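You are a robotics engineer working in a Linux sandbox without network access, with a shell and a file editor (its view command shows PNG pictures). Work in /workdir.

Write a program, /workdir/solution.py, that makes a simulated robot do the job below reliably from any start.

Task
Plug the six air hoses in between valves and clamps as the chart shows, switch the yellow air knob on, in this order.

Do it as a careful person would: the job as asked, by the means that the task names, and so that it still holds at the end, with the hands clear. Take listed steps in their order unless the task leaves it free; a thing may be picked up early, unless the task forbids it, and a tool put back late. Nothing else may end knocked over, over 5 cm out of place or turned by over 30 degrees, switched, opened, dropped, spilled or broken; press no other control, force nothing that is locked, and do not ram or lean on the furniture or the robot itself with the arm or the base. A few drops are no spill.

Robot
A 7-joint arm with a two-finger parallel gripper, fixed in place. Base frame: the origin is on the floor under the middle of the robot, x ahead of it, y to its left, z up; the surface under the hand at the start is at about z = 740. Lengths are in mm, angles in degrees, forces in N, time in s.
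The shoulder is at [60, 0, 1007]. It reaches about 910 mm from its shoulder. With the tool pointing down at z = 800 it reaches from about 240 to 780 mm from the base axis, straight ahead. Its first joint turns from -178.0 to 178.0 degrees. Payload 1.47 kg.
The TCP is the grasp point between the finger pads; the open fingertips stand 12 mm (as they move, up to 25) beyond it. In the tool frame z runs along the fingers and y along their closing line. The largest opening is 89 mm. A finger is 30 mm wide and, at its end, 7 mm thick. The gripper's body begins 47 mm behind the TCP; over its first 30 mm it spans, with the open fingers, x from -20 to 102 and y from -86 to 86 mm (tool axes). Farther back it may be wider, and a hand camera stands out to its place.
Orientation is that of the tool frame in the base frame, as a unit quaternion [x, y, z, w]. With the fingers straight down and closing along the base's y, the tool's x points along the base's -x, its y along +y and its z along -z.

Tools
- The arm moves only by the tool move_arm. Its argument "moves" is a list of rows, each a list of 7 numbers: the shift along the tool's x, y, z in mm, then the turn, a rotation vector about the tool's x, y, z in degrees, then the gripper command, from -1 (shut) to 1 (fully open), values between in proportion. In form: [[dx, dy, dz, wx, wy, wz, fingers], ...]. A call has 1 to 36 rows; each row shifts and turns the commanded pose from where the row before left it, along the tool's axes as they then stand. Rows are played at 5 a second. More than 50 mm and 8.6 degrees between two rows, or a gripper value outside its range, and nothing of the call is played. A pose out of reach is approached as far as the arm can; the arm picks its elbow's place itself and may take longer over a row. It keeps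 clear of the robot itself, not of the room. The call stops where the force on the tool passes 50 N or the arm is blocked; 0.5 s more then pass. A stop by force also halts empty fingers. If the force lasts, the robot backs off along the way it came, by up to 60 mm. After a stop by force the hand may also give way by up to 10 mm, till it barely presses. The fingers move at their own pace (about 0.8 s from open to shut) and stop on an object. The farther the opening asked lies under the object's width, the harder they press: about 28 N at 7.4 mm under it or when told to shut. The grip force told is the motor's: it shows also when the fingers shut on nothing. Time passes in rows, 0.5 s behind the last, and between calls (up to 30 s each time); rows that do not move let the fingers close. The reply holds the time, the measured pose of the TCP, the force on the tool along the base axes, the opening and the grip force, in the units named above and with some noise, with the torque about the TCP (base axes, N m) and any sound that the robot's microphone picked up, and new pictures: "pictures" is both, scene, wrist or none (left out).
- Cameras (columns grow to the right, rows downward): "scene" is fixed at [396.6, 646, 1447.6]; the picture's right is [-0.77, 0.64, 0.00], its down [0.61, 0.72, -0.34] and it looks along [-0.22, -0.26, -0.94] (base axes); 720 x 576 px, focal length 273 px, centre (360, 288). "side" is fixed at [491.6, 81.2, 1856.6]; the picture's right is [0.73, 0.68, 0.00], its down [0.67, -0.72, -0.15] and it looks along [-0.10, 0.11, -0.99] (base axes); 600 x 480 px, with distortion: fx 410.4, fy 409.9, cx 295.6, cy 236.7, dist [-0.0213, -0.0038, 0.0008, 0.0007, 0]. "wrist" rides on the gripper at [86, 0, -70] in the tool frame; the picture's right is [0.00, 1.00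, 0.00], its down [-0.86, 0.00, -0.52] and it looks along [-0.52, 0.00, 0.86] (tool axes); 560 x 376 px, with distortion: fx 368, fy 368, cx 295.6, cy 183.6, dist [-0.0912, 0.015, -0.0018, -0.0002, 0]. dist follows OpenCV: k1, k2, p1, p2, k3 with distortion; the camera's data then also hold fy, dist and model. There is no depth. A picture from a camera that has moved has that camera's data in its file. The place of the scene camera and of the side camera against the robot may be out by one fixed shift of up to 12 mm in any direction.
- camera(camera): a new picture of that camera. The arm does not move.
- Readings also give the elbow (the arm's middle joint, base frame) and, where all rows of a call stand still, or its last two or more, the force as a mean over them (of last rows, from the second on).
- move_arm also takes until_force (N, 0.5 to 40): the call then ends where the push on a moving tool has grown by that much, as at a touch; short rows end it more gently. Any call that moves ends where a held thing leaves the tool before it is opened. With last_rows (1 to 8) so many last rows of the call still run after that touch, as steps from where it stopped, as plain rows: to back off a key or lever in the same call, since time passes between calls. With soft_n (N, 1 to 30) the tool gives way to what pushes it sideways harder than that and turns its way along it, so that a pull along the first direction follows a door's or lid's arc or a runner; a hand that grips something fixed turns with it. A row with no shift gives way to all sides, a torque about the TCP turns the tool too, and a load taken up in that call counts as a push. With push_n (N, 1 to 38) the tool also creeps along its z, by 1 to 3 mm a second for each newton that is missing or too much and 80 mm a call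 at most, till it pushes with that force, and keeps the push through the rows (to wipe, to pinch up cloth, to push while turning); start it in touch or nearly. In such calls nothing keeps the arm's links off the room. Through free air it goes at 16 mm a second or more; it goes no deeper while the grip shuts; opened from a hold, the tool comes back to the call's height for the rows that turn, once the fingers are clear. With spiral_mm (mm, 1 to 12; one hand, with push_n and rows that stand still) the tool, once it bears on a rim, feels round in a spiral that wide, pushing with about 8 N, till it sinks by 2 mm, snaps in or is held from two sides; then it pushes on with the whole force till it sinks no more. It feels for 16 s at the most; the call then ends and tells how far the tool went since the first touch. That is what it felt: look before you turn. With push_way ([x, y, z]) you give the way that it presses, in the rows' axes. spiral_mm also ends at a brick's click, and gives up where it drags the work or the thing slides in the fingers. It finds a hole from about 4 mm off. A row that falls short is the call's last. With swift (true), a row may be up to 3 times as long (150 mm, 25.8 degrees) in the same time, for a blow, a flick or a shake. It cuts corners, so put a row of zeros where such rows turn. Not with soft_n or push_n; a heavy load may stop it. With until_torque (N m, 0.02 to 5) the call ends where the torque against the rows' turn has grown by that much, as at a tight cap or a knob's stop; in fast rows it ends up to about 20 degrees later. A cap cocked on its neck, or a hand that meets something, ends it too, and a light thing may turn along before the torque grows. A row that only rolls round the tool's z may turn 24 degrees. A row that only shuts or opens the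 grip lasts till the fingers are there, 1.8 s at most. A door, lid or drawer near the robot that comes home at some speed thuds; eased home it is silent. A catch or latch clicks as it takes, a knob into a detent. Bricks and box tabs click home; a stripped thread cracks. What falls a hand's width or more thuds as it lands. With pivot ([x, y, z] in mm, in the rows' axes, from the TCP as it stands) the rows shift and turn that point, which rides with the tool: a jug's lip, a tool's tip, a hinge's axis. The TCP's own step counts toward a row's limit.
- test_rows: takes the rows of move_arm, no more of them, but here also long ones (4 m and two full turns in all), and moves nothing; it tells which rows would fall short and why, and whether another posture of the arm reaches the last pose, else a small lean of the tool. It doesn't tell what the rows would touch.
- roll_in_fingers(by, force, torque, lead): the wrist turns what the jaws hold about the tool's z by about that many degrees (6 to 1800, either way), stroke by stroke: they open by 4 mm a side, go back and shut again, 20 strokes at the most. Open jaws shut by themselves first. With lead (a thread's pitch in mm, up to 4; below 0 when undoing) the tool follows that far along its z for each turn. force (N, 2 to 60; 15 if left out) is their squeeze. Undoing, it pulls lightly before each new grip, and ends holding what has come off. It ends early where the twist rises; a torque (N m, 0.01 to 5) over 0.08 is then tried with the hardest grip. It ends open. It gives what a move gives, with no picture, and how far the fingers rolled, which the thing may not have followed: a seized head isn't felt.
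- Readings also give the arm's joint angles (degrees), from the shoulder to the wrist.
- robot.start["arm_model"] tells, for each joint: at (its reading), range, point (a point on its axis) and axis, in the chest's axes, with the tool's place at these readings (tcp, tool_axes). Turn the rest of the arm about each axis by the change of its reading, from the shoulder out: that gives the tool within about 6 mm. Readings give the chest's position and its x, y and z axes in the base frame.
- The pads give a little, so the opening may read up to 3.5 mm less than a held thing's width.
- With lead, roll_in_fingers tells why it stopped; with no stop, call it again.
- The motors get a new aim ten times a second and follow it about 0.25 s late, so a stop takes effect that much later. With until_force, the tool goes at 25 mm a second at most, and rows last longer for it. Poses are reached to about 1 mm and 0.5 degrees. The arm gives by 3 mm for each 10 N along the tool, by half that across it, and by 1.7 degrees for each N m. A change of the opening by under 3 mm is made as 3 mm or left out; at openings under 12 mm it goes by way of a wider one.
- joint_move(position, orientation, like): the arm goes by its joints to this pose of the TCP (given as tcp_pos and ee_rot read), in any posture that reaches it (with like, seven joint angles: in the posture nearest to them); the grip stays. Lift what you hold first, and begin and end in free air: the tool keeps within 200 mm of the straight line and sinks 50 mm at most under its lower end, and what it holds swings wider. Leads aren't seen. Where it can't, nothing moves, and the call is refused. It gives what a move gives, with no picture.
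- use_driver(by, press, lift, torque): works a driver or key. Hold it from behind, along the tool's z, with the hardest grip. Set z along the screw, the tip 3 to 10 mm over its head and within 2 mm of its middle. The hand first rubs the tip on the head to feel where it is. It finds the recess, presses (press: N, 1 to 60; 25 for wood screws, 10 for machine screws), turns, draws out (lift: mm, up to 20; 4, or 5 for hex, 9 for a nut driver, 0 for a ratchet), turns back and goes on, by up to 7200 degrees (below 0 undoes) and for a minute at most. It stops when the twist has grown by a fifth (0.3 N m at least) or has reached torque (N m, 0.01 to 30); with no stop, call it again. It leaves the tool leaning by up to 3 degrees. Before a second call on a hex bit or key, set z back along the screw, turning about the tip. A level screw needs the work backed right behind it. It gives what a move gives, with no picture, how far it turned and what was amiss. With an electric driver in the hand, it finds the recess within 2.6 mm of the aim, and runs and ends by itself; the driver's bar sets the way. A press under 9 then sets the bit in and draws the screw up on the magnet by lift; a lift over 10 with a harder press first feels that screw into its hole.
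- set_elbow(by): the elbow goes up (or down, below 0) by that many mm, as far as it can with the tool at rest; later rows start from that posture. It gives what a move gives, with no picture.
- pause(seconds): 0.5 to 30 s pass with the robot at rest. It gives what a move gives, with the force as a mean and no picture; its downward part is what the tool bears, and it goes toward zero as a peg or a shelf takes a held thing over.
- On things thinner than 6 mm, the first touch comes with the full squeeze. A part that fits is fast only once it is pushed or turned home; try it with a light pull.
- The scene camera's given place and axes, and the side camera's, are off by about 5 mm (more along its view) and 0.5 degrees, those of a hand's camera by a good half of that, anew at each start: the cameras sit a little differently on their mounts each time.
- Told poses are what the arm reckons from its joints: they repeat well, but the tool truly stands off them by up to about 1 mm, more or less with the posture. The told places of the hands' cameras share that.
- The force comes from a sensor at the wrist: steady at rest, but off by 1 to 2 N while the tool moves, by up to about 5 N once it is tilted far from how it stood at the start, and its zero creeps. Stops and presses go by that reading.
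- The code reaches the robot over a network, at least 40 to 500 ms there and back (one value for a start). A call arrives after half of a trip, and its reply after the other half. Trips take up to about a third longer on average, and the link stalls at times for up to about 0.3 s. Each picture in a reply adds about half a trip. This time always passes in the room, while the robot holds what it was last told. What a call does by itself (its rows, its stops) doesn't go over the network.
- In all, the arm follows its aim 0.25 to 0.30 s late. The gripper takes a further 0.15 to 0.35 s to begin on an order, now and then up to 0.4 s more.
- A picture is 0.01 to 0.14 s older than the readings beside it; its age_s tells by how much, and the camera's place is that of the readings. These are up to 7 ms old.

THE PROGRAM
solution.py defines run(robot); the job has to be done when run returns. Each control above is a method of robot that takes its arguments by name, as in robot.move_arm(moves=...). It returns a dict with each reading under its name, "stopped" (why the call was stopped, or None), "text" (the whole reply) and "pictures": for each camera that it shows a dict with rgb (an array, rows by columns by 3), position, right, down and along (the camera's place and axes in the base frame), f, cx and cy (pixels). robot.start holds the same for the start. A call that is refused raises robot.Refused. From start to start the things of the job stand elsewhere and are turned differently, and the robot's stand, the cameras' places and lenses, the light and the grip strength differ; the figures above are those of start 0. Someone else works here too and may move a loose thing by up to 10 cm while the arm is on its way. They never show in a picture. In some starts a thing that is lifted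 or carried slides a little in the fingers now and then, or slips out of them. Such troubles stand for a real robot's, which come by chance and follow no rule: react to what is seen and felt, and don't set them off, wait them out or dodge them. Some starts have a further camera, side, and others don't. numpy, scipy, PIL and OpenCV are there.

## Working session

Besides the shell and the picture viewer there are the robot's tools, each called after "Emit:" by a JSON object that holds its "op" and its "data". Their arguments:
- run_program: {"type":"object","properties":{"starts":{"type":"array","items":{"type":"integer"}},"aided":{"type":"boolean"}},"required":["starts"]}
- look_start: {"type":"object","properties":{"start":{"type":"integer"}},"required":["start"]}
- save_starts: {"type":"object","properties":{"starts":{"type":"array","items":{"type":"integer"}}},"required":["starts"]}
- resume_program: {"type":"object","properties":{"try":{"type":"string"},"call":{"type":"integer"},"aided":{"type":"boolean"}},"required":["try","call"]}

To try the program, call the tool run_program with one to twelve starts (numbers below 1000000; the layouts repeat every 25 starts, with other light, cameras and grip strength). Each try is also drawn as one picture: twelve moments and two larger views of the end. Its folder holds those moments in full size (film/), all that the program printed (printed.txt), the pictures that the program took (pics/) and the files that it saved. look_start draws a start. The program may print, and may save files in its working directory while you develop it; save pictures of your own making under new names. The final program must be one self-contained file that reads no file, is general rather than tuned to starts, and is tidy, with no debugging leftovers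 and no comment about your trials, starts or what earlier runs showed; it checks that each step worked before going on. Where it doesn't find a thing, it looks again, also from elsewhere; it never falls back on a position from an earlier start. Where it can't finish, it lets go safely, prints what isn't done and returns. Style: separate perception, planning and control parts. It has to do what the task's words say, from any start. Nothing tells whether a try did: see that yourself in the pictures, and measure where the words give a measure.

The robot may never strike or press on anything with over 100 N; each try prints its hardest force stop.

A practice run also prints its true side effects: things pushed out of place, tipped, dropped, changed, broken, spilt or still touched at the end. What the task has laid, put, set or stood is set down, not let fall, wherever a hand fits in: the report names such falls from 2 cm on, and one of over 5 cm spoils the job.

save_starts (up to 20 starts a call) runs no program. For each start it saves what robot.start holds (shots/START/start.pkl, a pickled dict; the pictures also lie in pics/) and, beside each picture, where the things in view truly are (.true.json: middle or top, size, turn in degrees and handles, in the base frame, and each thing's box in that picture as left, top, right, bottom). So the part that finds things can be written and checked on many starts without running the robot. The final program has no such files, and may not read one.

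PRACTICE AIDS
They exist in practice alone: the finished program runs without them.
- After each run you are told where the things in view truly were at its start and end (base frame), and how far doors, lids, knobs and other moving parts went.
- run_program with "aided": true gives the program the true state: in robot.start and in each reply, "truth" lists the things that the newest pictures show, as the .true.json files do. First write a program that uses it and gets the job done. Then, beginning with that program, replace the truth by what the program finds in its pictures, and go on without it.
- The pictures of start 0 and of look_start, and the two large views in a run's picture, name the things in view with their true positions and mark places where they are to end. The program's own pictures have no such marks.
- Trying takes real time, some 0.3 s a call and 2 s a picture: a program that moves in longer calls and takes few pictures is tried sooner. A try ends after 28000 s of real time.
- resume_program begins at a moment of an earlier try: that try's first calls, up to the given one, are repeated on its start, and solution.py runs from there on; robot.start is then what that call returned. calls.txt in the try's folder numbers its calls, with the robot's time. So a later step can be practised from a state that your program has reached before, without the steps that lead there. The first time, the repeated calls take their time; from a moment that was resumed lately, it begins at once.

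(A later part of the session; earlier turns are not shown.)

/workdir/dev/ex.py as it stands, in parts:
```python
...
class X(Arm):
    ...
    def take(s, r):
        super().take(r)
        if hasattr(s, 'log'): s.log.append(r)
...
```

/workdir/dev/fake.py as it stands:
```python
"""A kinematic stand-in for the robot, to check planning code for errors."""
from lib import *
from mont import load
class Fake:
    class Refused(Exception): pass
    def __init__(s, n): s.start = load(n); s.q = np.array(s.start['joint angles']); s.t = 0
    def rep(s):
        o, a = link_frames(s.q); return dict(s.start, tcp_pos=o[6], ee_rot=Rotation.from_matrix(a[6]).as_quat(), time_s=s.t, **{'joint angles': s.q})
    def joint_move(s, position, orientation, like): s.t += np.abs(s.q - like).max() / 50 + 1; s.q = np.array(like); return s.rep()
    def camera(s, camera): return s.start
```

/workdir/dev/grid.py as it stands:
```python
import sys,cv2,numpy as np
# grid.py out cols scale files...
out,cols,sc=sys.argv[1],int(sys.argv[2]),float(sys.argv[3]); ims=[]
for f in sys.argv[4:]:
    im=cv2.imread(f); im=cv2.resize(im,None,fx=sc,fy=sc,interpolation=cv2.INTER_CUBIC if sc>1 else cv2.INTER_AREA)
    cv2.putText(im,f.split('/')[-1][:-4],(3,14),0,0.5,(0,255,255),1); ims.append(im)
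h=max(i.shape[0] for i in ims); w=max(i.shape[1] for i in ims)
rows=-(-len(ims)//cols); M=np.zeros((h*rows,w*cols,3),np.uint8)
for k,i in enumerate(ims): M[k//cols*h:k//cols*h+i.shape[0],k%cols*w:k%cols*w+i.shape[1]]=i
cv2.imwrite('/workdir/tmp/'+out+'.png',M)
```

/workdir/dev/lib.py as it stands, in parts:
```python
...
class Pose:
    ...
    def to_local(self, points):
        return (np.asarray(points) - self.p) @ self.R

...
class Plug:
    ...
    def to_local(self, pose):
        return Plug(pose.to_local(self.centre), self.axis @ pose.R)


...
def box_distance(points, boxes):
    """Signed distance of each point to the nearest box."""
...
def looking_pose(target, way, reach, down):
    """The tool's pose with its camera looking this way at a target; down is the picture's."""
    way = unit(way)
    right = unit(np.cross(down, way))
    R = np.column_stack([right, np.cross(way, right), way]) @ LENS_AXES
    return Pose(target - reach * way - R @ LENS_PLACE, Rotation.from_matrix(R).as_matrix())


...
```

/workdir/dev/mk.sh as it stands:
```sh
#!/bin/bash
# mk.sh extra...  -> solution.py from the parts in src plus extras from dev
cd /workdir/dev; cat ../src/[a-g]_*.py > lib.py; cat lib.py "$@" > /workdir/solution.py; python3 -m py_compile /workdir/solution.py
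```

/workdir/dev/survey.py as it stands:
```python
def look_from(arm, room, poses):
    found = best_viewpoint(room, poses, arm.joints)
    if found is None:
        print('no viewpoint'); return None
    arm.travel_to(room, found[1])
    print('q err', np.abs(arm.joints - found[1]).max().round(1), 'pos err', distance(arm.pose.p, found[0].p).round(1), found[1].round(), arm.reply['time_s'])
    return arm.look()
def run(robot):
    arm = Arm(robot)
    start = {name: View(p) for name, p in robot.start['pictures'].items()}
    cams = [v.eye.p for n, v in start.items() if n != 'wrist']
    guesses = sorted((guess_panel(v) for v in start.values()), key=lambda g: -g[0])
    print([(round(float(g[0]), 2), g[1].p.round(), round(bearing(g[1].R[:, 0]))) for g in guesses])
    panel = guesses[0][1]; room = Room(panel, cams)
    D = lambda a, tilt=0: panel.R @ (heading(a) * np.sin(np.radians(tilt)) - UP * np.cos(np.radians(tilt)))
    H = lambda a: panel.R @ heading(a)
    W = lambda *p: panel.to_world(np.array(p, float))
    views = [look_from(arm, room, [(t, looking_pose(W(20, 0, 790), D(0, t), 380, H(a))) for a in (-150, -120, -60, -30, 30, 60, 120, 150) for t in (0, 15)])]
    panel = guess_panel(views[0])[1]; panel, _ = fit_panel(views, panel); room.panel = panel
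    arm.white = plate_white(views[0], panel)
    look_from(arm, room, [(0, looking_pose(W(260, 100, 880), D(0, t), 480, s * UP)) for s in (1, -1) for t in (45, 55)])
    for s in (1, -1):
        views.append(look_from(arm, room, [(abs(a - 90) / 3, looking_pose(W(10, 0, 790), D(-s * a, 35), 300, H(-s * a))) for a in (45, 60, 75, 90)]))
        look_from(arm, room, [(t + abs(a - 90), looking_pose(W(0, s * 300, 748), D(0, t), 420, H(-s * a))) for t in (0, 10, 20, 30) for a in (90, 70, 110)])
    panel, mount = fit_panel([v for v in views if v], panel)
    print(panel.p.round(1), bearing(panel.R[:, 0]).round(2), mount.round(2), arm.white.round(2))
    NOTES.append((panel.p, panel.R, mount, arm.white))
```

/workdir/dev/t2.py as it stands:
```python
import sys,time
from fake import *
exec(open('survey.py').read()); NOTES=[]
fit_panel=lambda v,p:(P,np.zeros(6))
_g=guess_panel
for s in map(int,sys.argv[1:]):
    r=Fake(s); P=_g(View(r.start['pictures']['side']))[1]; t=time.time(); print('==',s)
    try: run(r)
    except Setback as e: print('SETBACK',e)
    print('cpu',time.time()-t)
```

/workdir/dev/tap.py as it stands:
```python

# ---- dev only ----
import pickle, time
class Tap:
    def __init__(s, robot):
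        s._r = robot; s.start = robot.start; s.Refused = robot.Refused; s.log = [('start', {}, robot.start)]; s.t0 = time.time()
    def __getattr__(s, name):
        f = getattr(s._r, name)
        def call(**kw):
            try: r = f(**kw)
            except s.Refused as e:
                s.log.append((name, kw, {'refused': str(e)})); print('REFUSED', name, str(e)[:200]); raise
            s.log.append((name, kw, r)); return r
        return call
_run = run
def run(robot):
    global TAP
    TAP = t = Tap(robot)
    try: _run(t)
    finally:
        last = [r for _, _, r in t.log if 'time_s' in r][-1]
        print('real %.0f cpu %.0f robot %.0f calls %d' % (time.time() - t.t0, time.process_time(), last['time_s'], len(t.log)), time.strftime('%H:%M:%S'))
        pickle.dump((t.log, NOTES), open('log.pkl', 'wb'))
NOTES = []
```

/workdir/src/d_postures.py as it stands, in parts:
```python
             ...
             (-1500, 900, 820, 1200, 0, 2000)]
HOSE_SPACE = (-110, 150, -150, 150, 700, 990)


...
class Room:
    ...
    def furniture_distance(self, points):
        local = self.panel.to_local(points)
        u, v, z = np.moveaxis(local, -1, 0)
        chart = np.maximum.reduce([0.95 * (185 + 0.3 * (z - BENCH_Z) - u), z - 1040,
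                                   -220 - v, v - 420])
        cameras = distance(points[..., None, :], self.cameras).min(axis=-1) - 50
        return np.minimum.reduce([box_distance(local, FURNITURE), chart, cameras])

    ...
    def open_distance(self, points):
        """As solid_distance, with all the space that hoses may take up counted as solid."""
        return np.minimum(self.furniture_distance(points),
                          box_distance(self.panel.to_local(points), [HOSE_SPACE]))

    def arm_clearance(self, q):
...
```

```bash
cd /workdir/src; python3 - <<'E'
s=open('d_postures.py').read()
s=s.replace("""HOSE_SPACE = (-110, 150, -150, 150, 700, 990)
""","")
s=s.replace('''        """As solid_distance, with all the space that hoses may take up counted as solid."""
        return np.minimum(self.furniture_distance(points),
                          box_distance(self.panel.to_local(points), [HOSE_SPACE]))
''','''        """The distance from the furniture and from all space that the panel's hoses may take."""
        space = (-110, 180, -150, 150, 700, 990 if self.hoses else 830)
        return np.minimum(self.furniture_distance(points),
                          box_distance(self.panel.to_local(points), [space]))
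''')
open('d_postures.py','w').write(s)
E
cd ../dev; sed -i 's/D(-s \* a, 35), 300/D(-s * a, 25), 250/' survey.py; ./mk.sh survey.py tap.py; python3 t2.py 1 8 13 | grep -v '^\['
```

```text
== 1
q err 0.0 pos err 0.0 [  29.   27.    0.   65.   22.  109. -132.] 1.548108628885324
q err 0.0 pos err 0.0 [  96.  -26.  -28.  120.  -24.   62. -150.] 3.8899078118580395
q err 0.0 pos err 0.0 [ 94.   6. -50. 117.  13.  60. -97.] 5.93990781185804
q err 0.0 pos err 0.0 [ 99. -15. -28. 125.  23.  48. -80.] 7.376672942704975
q err 0.0 pos err 0.0 [121.  37. -90. 115.  34.  67.  63.] 11.226672942704974
q err 0.0 pos err 0.0 [102.  40. -97. 105.  17.  61.  50.] 12.599131251416036
cpu 0.804901123046875
== 8
q err 0.0 pos err 0.0 [ 58.  -9. -22. 117.  29.  63. -80.] 1.675345578945862
q err 0.0 pos err 0.0 [  95.  -18.  -24.  115.  -20.   61. -148.] 4.025345578945862
q err 0.0 pos err 0.0 [ 92.   9. -42. 114.  14.  60. -92.] 6.125345578945863
q err 0.0 pos err 0.0 [ 99.  10. -34.  98.  38.  67. -83.] 7.598312680742826
q err 0.0 pos err 0.0 [123.  43. -90. 112.  39.  71.  65.] 11.548312680742827
q err 0.0 pos err 0.0 [ 107.   48. -100.  105.   23.   66.   50.] 12.868685791163157
cpu 0.8956465721130371
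== 13
q err 0.0 pos err 0.0 [  25.   16.  -15.   85.   36.   83. -100.] 1.7080095674435551
q err 0.0 pos err 0.0 [  -6.  -35.   41.  142.  129.   25. -112.] 4.576463044722229
q err 0.0 pos err 0.0 [ -95.  -51.   97.   93.   55.   87. -138.] 7.345661448350617
q err 0.0 pos err 0.0 [ -76.  -36.   94.   89.   64.  102. -115.] 8.795661448350616
q err 0.0 pos err 0.0 [-94. -58.  93.  93.  54.  81.  40.] 12.895661448350616
q err 0.0 pos err 0.0 [-121.  -56.   96.   71.   39.   70.   35.] 14.432933706488742
cpu 0.7581429481506348
```

Emit:
{"op": "run_program", "data": {"starts": [1,8,13,17]}}

```text
start 1: the program ran to its end; ended at 18 s after 12 calls; force stops 0; side effects: none; picture: runs/008_start1/film.png
truly, at the start (base frame, mm): blue air hose middle [55.0, 512.0, 744.0]; blue hose plug middle [91.0, 402.0, 748.0], turned -93.0 degrees; blue hose plug middle [136.0, 429.0, 748.0], turned -14.0 degrees; blue air hose middle [145.0, 606.0, 744.0]; blue hose plug middle [173.0, 494.0, 748.0], turned -98.0 degrees; blue hose plug middle [219.0, 517.0, 748.0], turned -19.0 degrees; blue air hose middle [217.0, 671.0, 744.0]; blue hose plug middle [254.0, 561.0, 748.0], turned -93.0 degrees; blue hose plug middle [298.0, 588.0, 748.0], turned -14.0 degrees; red air hose middle [625.0, 5.0, 744.0]; red hose plug middle [513.0, 27.0, 748.0], turned 29.0 degrees; red hose plug middle [532.0, 75.0, 748.0], turned -44.0 degrees; red air hose middle [680.0, 84.0, 744.0]; red hose plug middle [575.0, 136.0, 748.0], turned -13.0 degrees; red hose plug middle [610.0, 175.0, 748.0], turned -90.0 degrees; red air hose middle [767.0, 155.0, 744.0]
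truly, at the end (base frame, mm): blue air hose middle [55.0, 512.0, 744.0]; blue hose plug middle [91.0, 402.0, 748.0], turned -93.0 degrees; blue hose plug middle [136.0, 429.0, 748.0], turned -14.0 degrees; blue air hose middle [145.0, 606.0, 744.0]; blue hose plug middle [173.0, 494.0, 748.0], turned -98.0 degrees; blue hose plug middle [219.0, 517.0, 748.0], turned -19.0 degrees; blue air hose middle [217.0, 671.0, 744.0]; blue hose plug middle [254.0, 561.0, 748.0], turned -93.0 degrees; blue hose plug middle [298.0, 588.0, 748.0], turned -14.0 degrees; red air hose middle [625.0, 5.0, 744.0]; red hose plug middle [513.0, 27.0, 748.0], turned 29.0 degrees; red hose plug middle [532.0, 75.0, 748.0], turned -44.0 degrees; red air hose middle [680.0, 84.0, 744.0]; red hose plug middle [575.0, 136.0, 748.0], turned -13.0 degrees; red hose plug middle [610.0, 175.0, 748.0], turned -90.0 degrees; red air hose middle [767.0, 155.0, 744.0]
[(12.48, array([404., 328.,   0.]), 45), (11.67, array([408., 344.,   0.]), 45), (10.1, array([396., 332.,   0.]), 45)]
q err 2.1 pos err 0.7 [  29.   27.    0.   65.   22.  109. -132.] 1.9
q err 2.5 pos err 0.6 [  98.  -26.  -31.  120.  -25.   62. -150.] 4.7
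q err 2.9 pos err 0.7 [ 85.   6. -41. 116.  12.  60. -98.] 7.0
q err 0.8 pos err 0.9 [ 92. -14. -23. 125.  25.  49. -83.] 9.6
q err 1.1 pos err 0.6 [119.  36. -89. 115.  33.  66.  62.] 14.6
q err 0.4 pos err 0.7 [101.  37. -94. 105.  13.  60.  53.] 17.1
[401.1 330.4  -1.1] 44.93 [ 0.99 -0.72 -0.84  0.07 -0.05  0.03] [0.98 0.99 1.03]
real 31 cpu 2 robot 17 calls 13 19:41:05

start 8: the program ran to its end; ended at 17 s after 12 calls; force stops 0; side effects: none; picture: runs/008_start8/film.png
truly, at the start (base frame, mm): blue air hose middle [3.0, 573.0, 744.0]; blue hose plug middle [46.0, 466.0, 748.0], turned -90.0 degrees; blue hose plug middle [89.0, 495.0, 748.0], turned -11.0 degrees; blue air hose middle [114.0, 672.0, 746.0]; blue hose plug middle [105.0, 555.0, 748.0], turned 5.0 degrees; blue hose plug middle [157.0, 565.0, 749.0], turned 17.0 degrees; blue air hose middle [146.0, 687.0, 765.0]; blue hose plug middle [243.0, 633.0, 749.0], turned -121.0 degrees; blue hose plug middle [250.0, 652.0, 747.0], turned -112.0 degrees; red air hose middle [522.0, -29.0, 744.0]; red hose plug middle [432.0, 44.0, 748.0], turned -6.0 degrees; red hose plug middle [473.0, 76.0, 748.0], turned -93.0 degrees; red air hose middle [582.0, 98.0, 744.0]; red hose plug middle [515.0, 192.0, 748.0], turned -21.0 degrees; red hose plug middle [562.0, 212.0, 748.0], turned -108.0 degrees; red air hose middle [691.0, 188.0, 744.0]
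truly, at the end (base frame, mm): blue air hose middle [3.0, 573.0, 744.0]; blue hose plug middle [46.0, 466.0, 748.0], turned -90.0 degrees; blue hose plug middle [89.0, 495.0, 748.0], turned -11.0 degrees; blue air hose middle [114.0, 672.0, 746.0]; blue hose plug middle [105.0, 555.0, 748.0], turned 5.0 degrees; blue hose plug middle [157.0, 565.0, 749.0], turned 17.0 degrees; blue air hose middle [146.0, 687.0, 765.0]; blue hose plug middle [243.0, 633.0, 749.0], turned -121.0 degrees; blue hose plug middle [250.0, 652.0, 747.0], turned -112.0 degrees; red air hose middle [522.0, -29.0, 744.0]; red hose plug middle [432.0, 44.0, 748.0], turned -6.0 degrees; red hose plug middle [473.0, 76.0, 748.0], turned -93.0 degrees; red air hose middle [582.0, 98.0, 744.0]; red hose plug middle [515.0, 192.0, 748.0], turned -21.0 degrees; red hose plug middle [562.0, 212.0, 748.0], turned -108.0 degrees; red air hose middle [691.0, 188.0, 744.0]
[(14.03, array([368., 376.,   0.]), 45), (13.35, array([356., 412.,   0.]), 45), (10.68, array([364., 360.,   0.]), 45)]
q err 0.4 pos err 1.3 [ 58.  -9. -22. 117.  29.  63. -80.] 2.0
q err 2.7 pos err 0.4 [  92.  -20.  -21.  117.  -20.   61. -148.] 4.8
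q err 2.7 pos err 1.0 [ 78.   5. -28. 117.  10.  59. -90.] 7.2
q err 3.7 pos err 1.2 [ 77.   6.  -9. 101.  33.  64. -80.] 9.8
q err 1.1 pos err 0.6 [126.  42. -91. 114.  38.  70.  65.] 14.7
q err 0.7 pos err 1.9 [ 109.   46. -102.  107.   22.   65.   50.] 17.1
[366.3 365.9  -0.4] 45.02 [ 1.01 -1.01 -1.77 -0.18  0.26 -0.09] [0.99 1.02 0.99]
real 30 cpu 2 robot 17 calls 13 19:41:05

start 13: the program ran to its end; ended at 20 s after 12 calls; force stops 0; side effects: none; picture: runs/008_start13/film.png
truly, at the start (base frame, mm): blue air hose middle [210.0, 432.0, 745.0]; blue hose plug middle [242.0, 320.0, 748.0], turned -30.0 degrees; blue hose plug middle [289.0, 347.0, 749.0], turned 131.0 degrees; blue air hose middle [256.0, 446.0, 746.0]; blue hose plug middle [366.0, 398.0, 748.0], turned 76.0 degrees; blue hose plug middle [370.0, 474.0, 748.0], turned 90.0 degrees; blue air hose middle [315.0, 597.0, 744.0]; blue hose plug middle [391.0, 510.0, 748.0], turned -71.0 degrees; blue hose plug middle [421.0, 552.0, 748.0], turned 8.0 degrees; red air hose middle [647.0, -128.0, 744.0]; red hose plug middle [589.0, -28.0, 748.0], turned -163.0 degrees; red hose plug middle [638.0, -13.0, 748.0], turned -153.0 degrees; red air hose middle [812.0, -26.0, 744.0]; red hose plug middle [702.0, 11.0, 748.0], turned 15.0 degrees; red hose plug middle [729.0, 55.0, 748.0], turned -72.0 degrees; red air hose middle [831.0, 66.0, 744.0]
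truly, at the end (base frame, mm): blue air hose middle [210.0, 432.0, 745.0]; blue hose plug middle [242.0, 320.0, 748.0], turned -30.0 degrees; blue hose plug middle [289.0, 347.0, 749.0], turned 131.0 degrees; blue air hose middle [256.0, 446.0, 746.0]; blue hose plug middle [366.0, 398.0, 748.0], turned 76.0 degrees; blue hose plug middle [370.0, 474.0, 748.0], turned 90.0 degrees; blue air hose middle [315.0, 597.0, 744.0]; blue hose plug middle [391.0, 510.0, 748.0], turned -71.0 degrees; blue hose plug middle [421.0, 552.0, 748.0], turned 8.0 degrees; red air hose middle [647.0, -128.0, 744.0]; red hose plug middle [589.0, -28.0, 748.0], turned -163.0 degrees; red hose plug middle [638.0, -13.0, 748.0], turned -153.0 degrees; red air hose middle [812.0, -26.0, 744.0]; red hose plug middle [702.0, 11.0, 748.0], turned 15.0 degrees; red hose plug middle [729.0, 55.0, 748.0], turned -72.0 degrees; red air hose middle [831.0, 66.0, 744.0]
[(14.21, array([548., 264.,   0.]), 45), (13.89, array([564., 280.,   0.]), 45), (11.57, array([536., 264.,   0.]), 45)]
q err 2.3 pos err 0.4 [  25.   16.  -15.   85.   36.   83. -100.] 2.2
q err 1.6 pos err 0.9 [  -5.  -36.   40.  143.  128.   25. -113.] 6.0
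q err 1.5 pos err 0.3 [ -94.  -49.   98.   94.   54.   86. -138.] 9.7
q err 1.9 pos err 1.5 [ -75.  -34.   95.   91.   62.  100. -115.] 11.9
q err 0.5 pos err 0.7 [-94. -56.  94.  95.  52.  80.  40.] 16.7
q err 0.7 pos err 1.4 [-120.  -59.   92.   72.   43.   71.   32.] 19.7
[542.6 259.2  -0.8] 45.16 [-3.39  0.48 -4.21 -0.04  0.2   0.07] [0.99 1.01 1.  ]
real 32 cpu 1 robot 20 calls 13 19:41:05

start 17: the program ran to its end; ended at 20 s after 12 calls; force stops 0; side effects: none; picture: runs/008_start17/film.png
truly, at the start (base frame, mm): blue air hose middle [335.0, 182.0, 744.0]; blue hose plug middle [296.0, 73.0, 748.0], turned -131.0 degrees; blue hose plug middle [348.0, 67.0, 748.0], turned -52.0 degrees; blue air hose middle [510.0, 203.0, 746.0]; blue hose plug middle [418.0, 133.0, 748.0], turned 141.0 degrees; blue hose plug middle [470.0, 90.0, 748.0], turned 149.0 degrees; blue air hose middle [551.0, 212.0, 746.0]; blue hose plug middle [557.0, 99.0, 749.0], turned 95.0 degrees; blue hose plug middle [595.0, 105.0, 748.0], turned -117.0 degrees; red air hose middle [389.0, -496.0, 744.0]; red hose plug middle [312.0, -408.0, 748.0], turned -29.0 degrees; red hose plug middle [352.0, -389.0, 748.0], turned -68.0 degrees; red air hose middle [472.0, -485.0, 745.0]; red hose plug middle [429.0, -382.0, 748.0], turned 93.0 degrees; red hose plug middle [470.0, -379.0, 749.0], turned 67.0 degrees; red air hose middle [565.0, -526.0, 744.0]
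truly, at the end (base frame, mm): blue air hose middle [335.0, 182.0, 744.0]; blue hose plug middle [296.0, 73.0, 748.0], turned -131.0 degrees; blue hose plug middle [348.0, 67.0, 748.0], turned -52.0 degrees; blue air hose middle [510.0, 203.0, 746.0]; blue hose plug middle [418.0, 133.0, 748.0], turned 141.0 degrees; blue hose plug middle [470.0, 90.0, 748.0], turned 149.0 degrees; blue air hose middle [551.0, 212.0, 746.0]; blue hose plug middle [557.0, 99.0, 749.0], turned 95.0 degrees; blue hose plug middle [595.0, 105.0, 748.0], turned -117.0 degrees; red air hose middle [389.0, -496.0, 744.0]; red hose plug middle [312.0, -408.0, 748.0], turned -29.0 degrees; red hose plug middle [352.0, -389.0, 748.0], turned -68.0 degrees; red air hose middle [472.0, -485.0, 745.0]; red hose plug middle [429.0, -382.0, 748.0], turned 93.0 degrees; red hose plug middle [470.0, -379.0, 749.0], turned 67.0 degrees; red air hose middle [565.0, -526.0, 744.0]
[(14.33, array([ 468., -164.,    0.]), 0), (13.78, array([ 464., -152.,    0.]), 0), (10.15, array([ 468., -148.,    0.]), 3)]
q err 0.4 pos err 0.6 [-114.  -44.   84.   96.   13.   88.   88.] 2.1
q err 0.9 pos err 0.5 [-106.  -54.   49.  101.   53.  105.  133.] 4.8
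q err 0.6 pos err 0.4 [-122.  -66.   73.  119.   59.   98.  160.] 7.1
q err 0.6 pos err 0.7 [-85.  64. 117. 120. -31.  76. -48.] 12.8
q err 1.8 pos err 0.3 [-111.  -28.   82.  124.   26.   60.   48.] 16.4
q err 0.4 pos err 0.7 [-144.  -34.   90.  104.   18.   52.   35.] 18.9
[ 467.2 -149.6   -1.3] -0.03 [ 2.58  2.46  2.91 -0.1   0.01 -0.09] [0.98 1.01 1.01]
real 33 cpu 2 robot 19 calls 13 19:41:08
```

```bash
cd /workdir/dev; python3 grid.py a 6 0.6 $(for s in 1 8 13 17; do ls ../runs/008_start$s/pics/*_wrist.png | tail -6; done)
```

```text
(no output)
```

View /workdir/tmp/a.png

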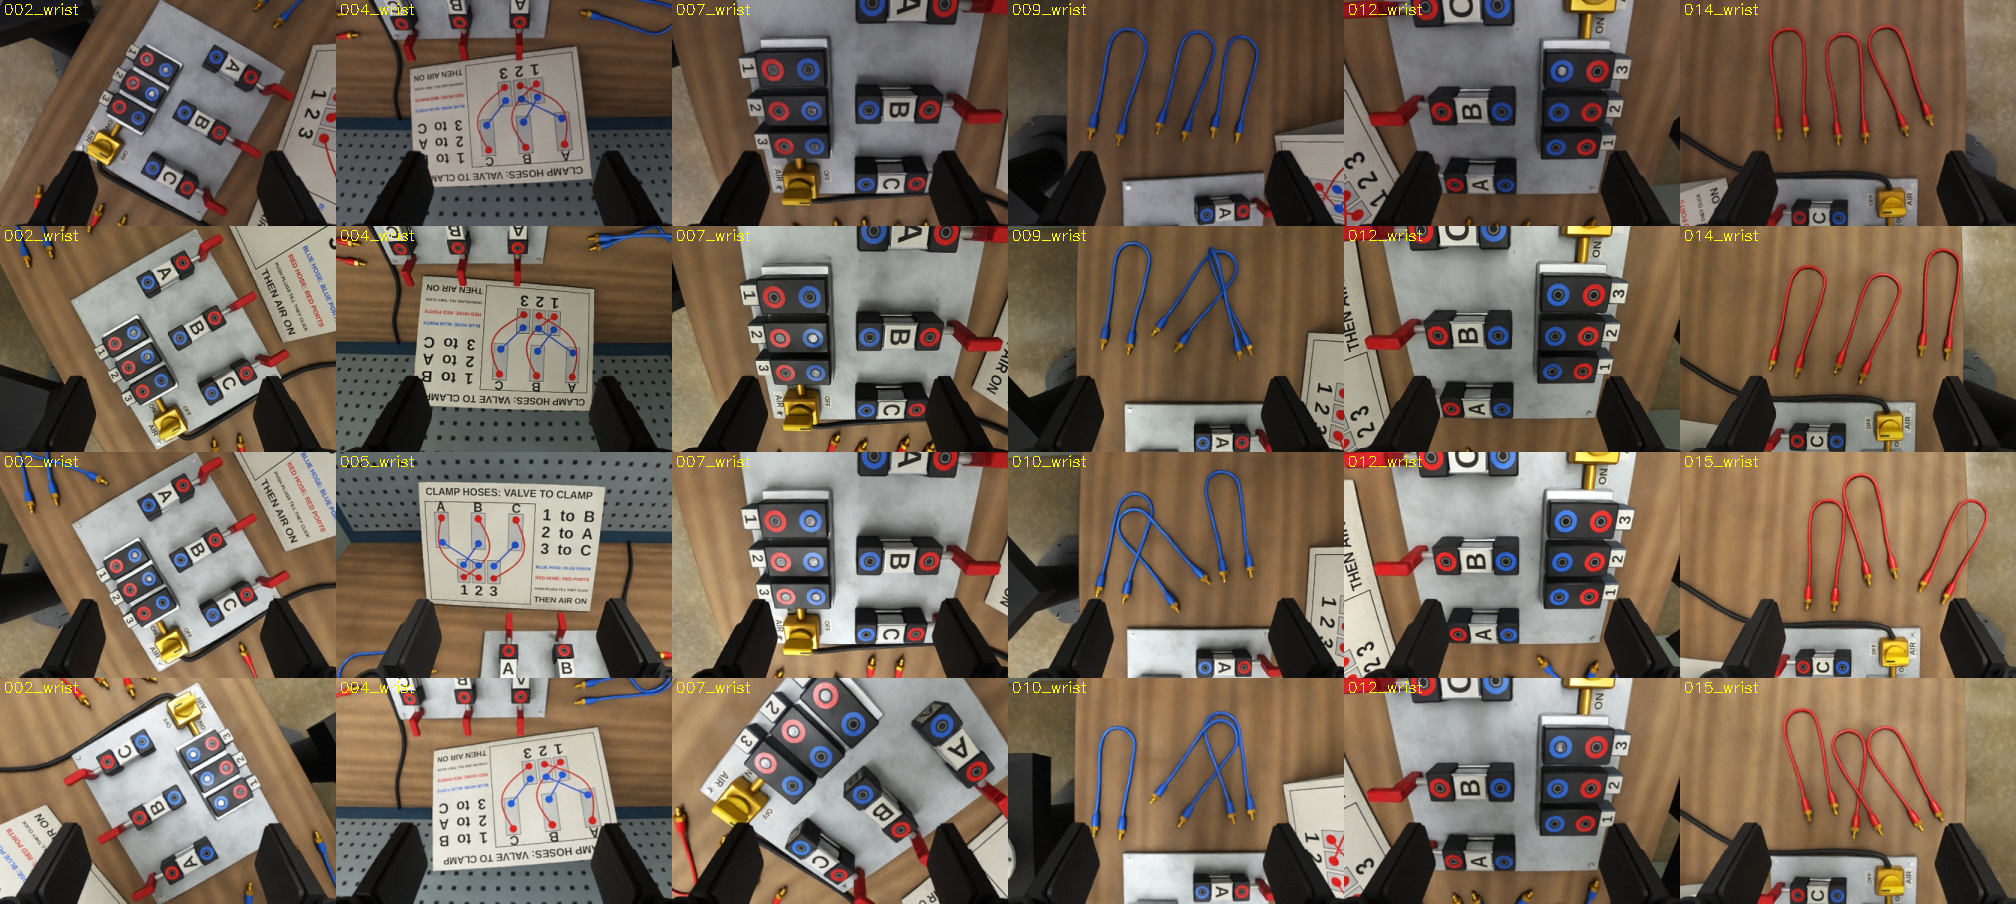

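```bash
cd /workdir/dev; python3 - <<'E'
s=open('survey.py').read()
s=s.replace("W(260, 100, 880), D(0, t), 480","W(250, 50, 860), D(0, t), 430")
s=s.replace("""        look_from(arm, room, [(t + abs(a - 90), looking_pose(W(0, s * 300, 748), D(0, t), 420, H(-s * a))) for t in (0, 10, 20, 30) for a in (90, 70, 110)])
""","""        look_from(arm, room, [(t + abs(a - 90), looking_pose(W(0, s * 315, 748), D(0, t), 370, H(-s * a))) for t in (0, 10, 20, 30) for a in (90, 70, 110)])
        look_from(arm, room, [(abs(a - 90), looking_pose(W(0, s * 315, 748), D(0, 30), 370, H(-s * a))) for a in (90, 70, 50)])
""")
s=s.replace("    print('q err'","    if 0: print('q err'").replace("    print([(round","    if 0: print([(round")
open('survey.py','w').write(s)
E
./mk.sh survey.py tap.py
```

```text
(no output)
```

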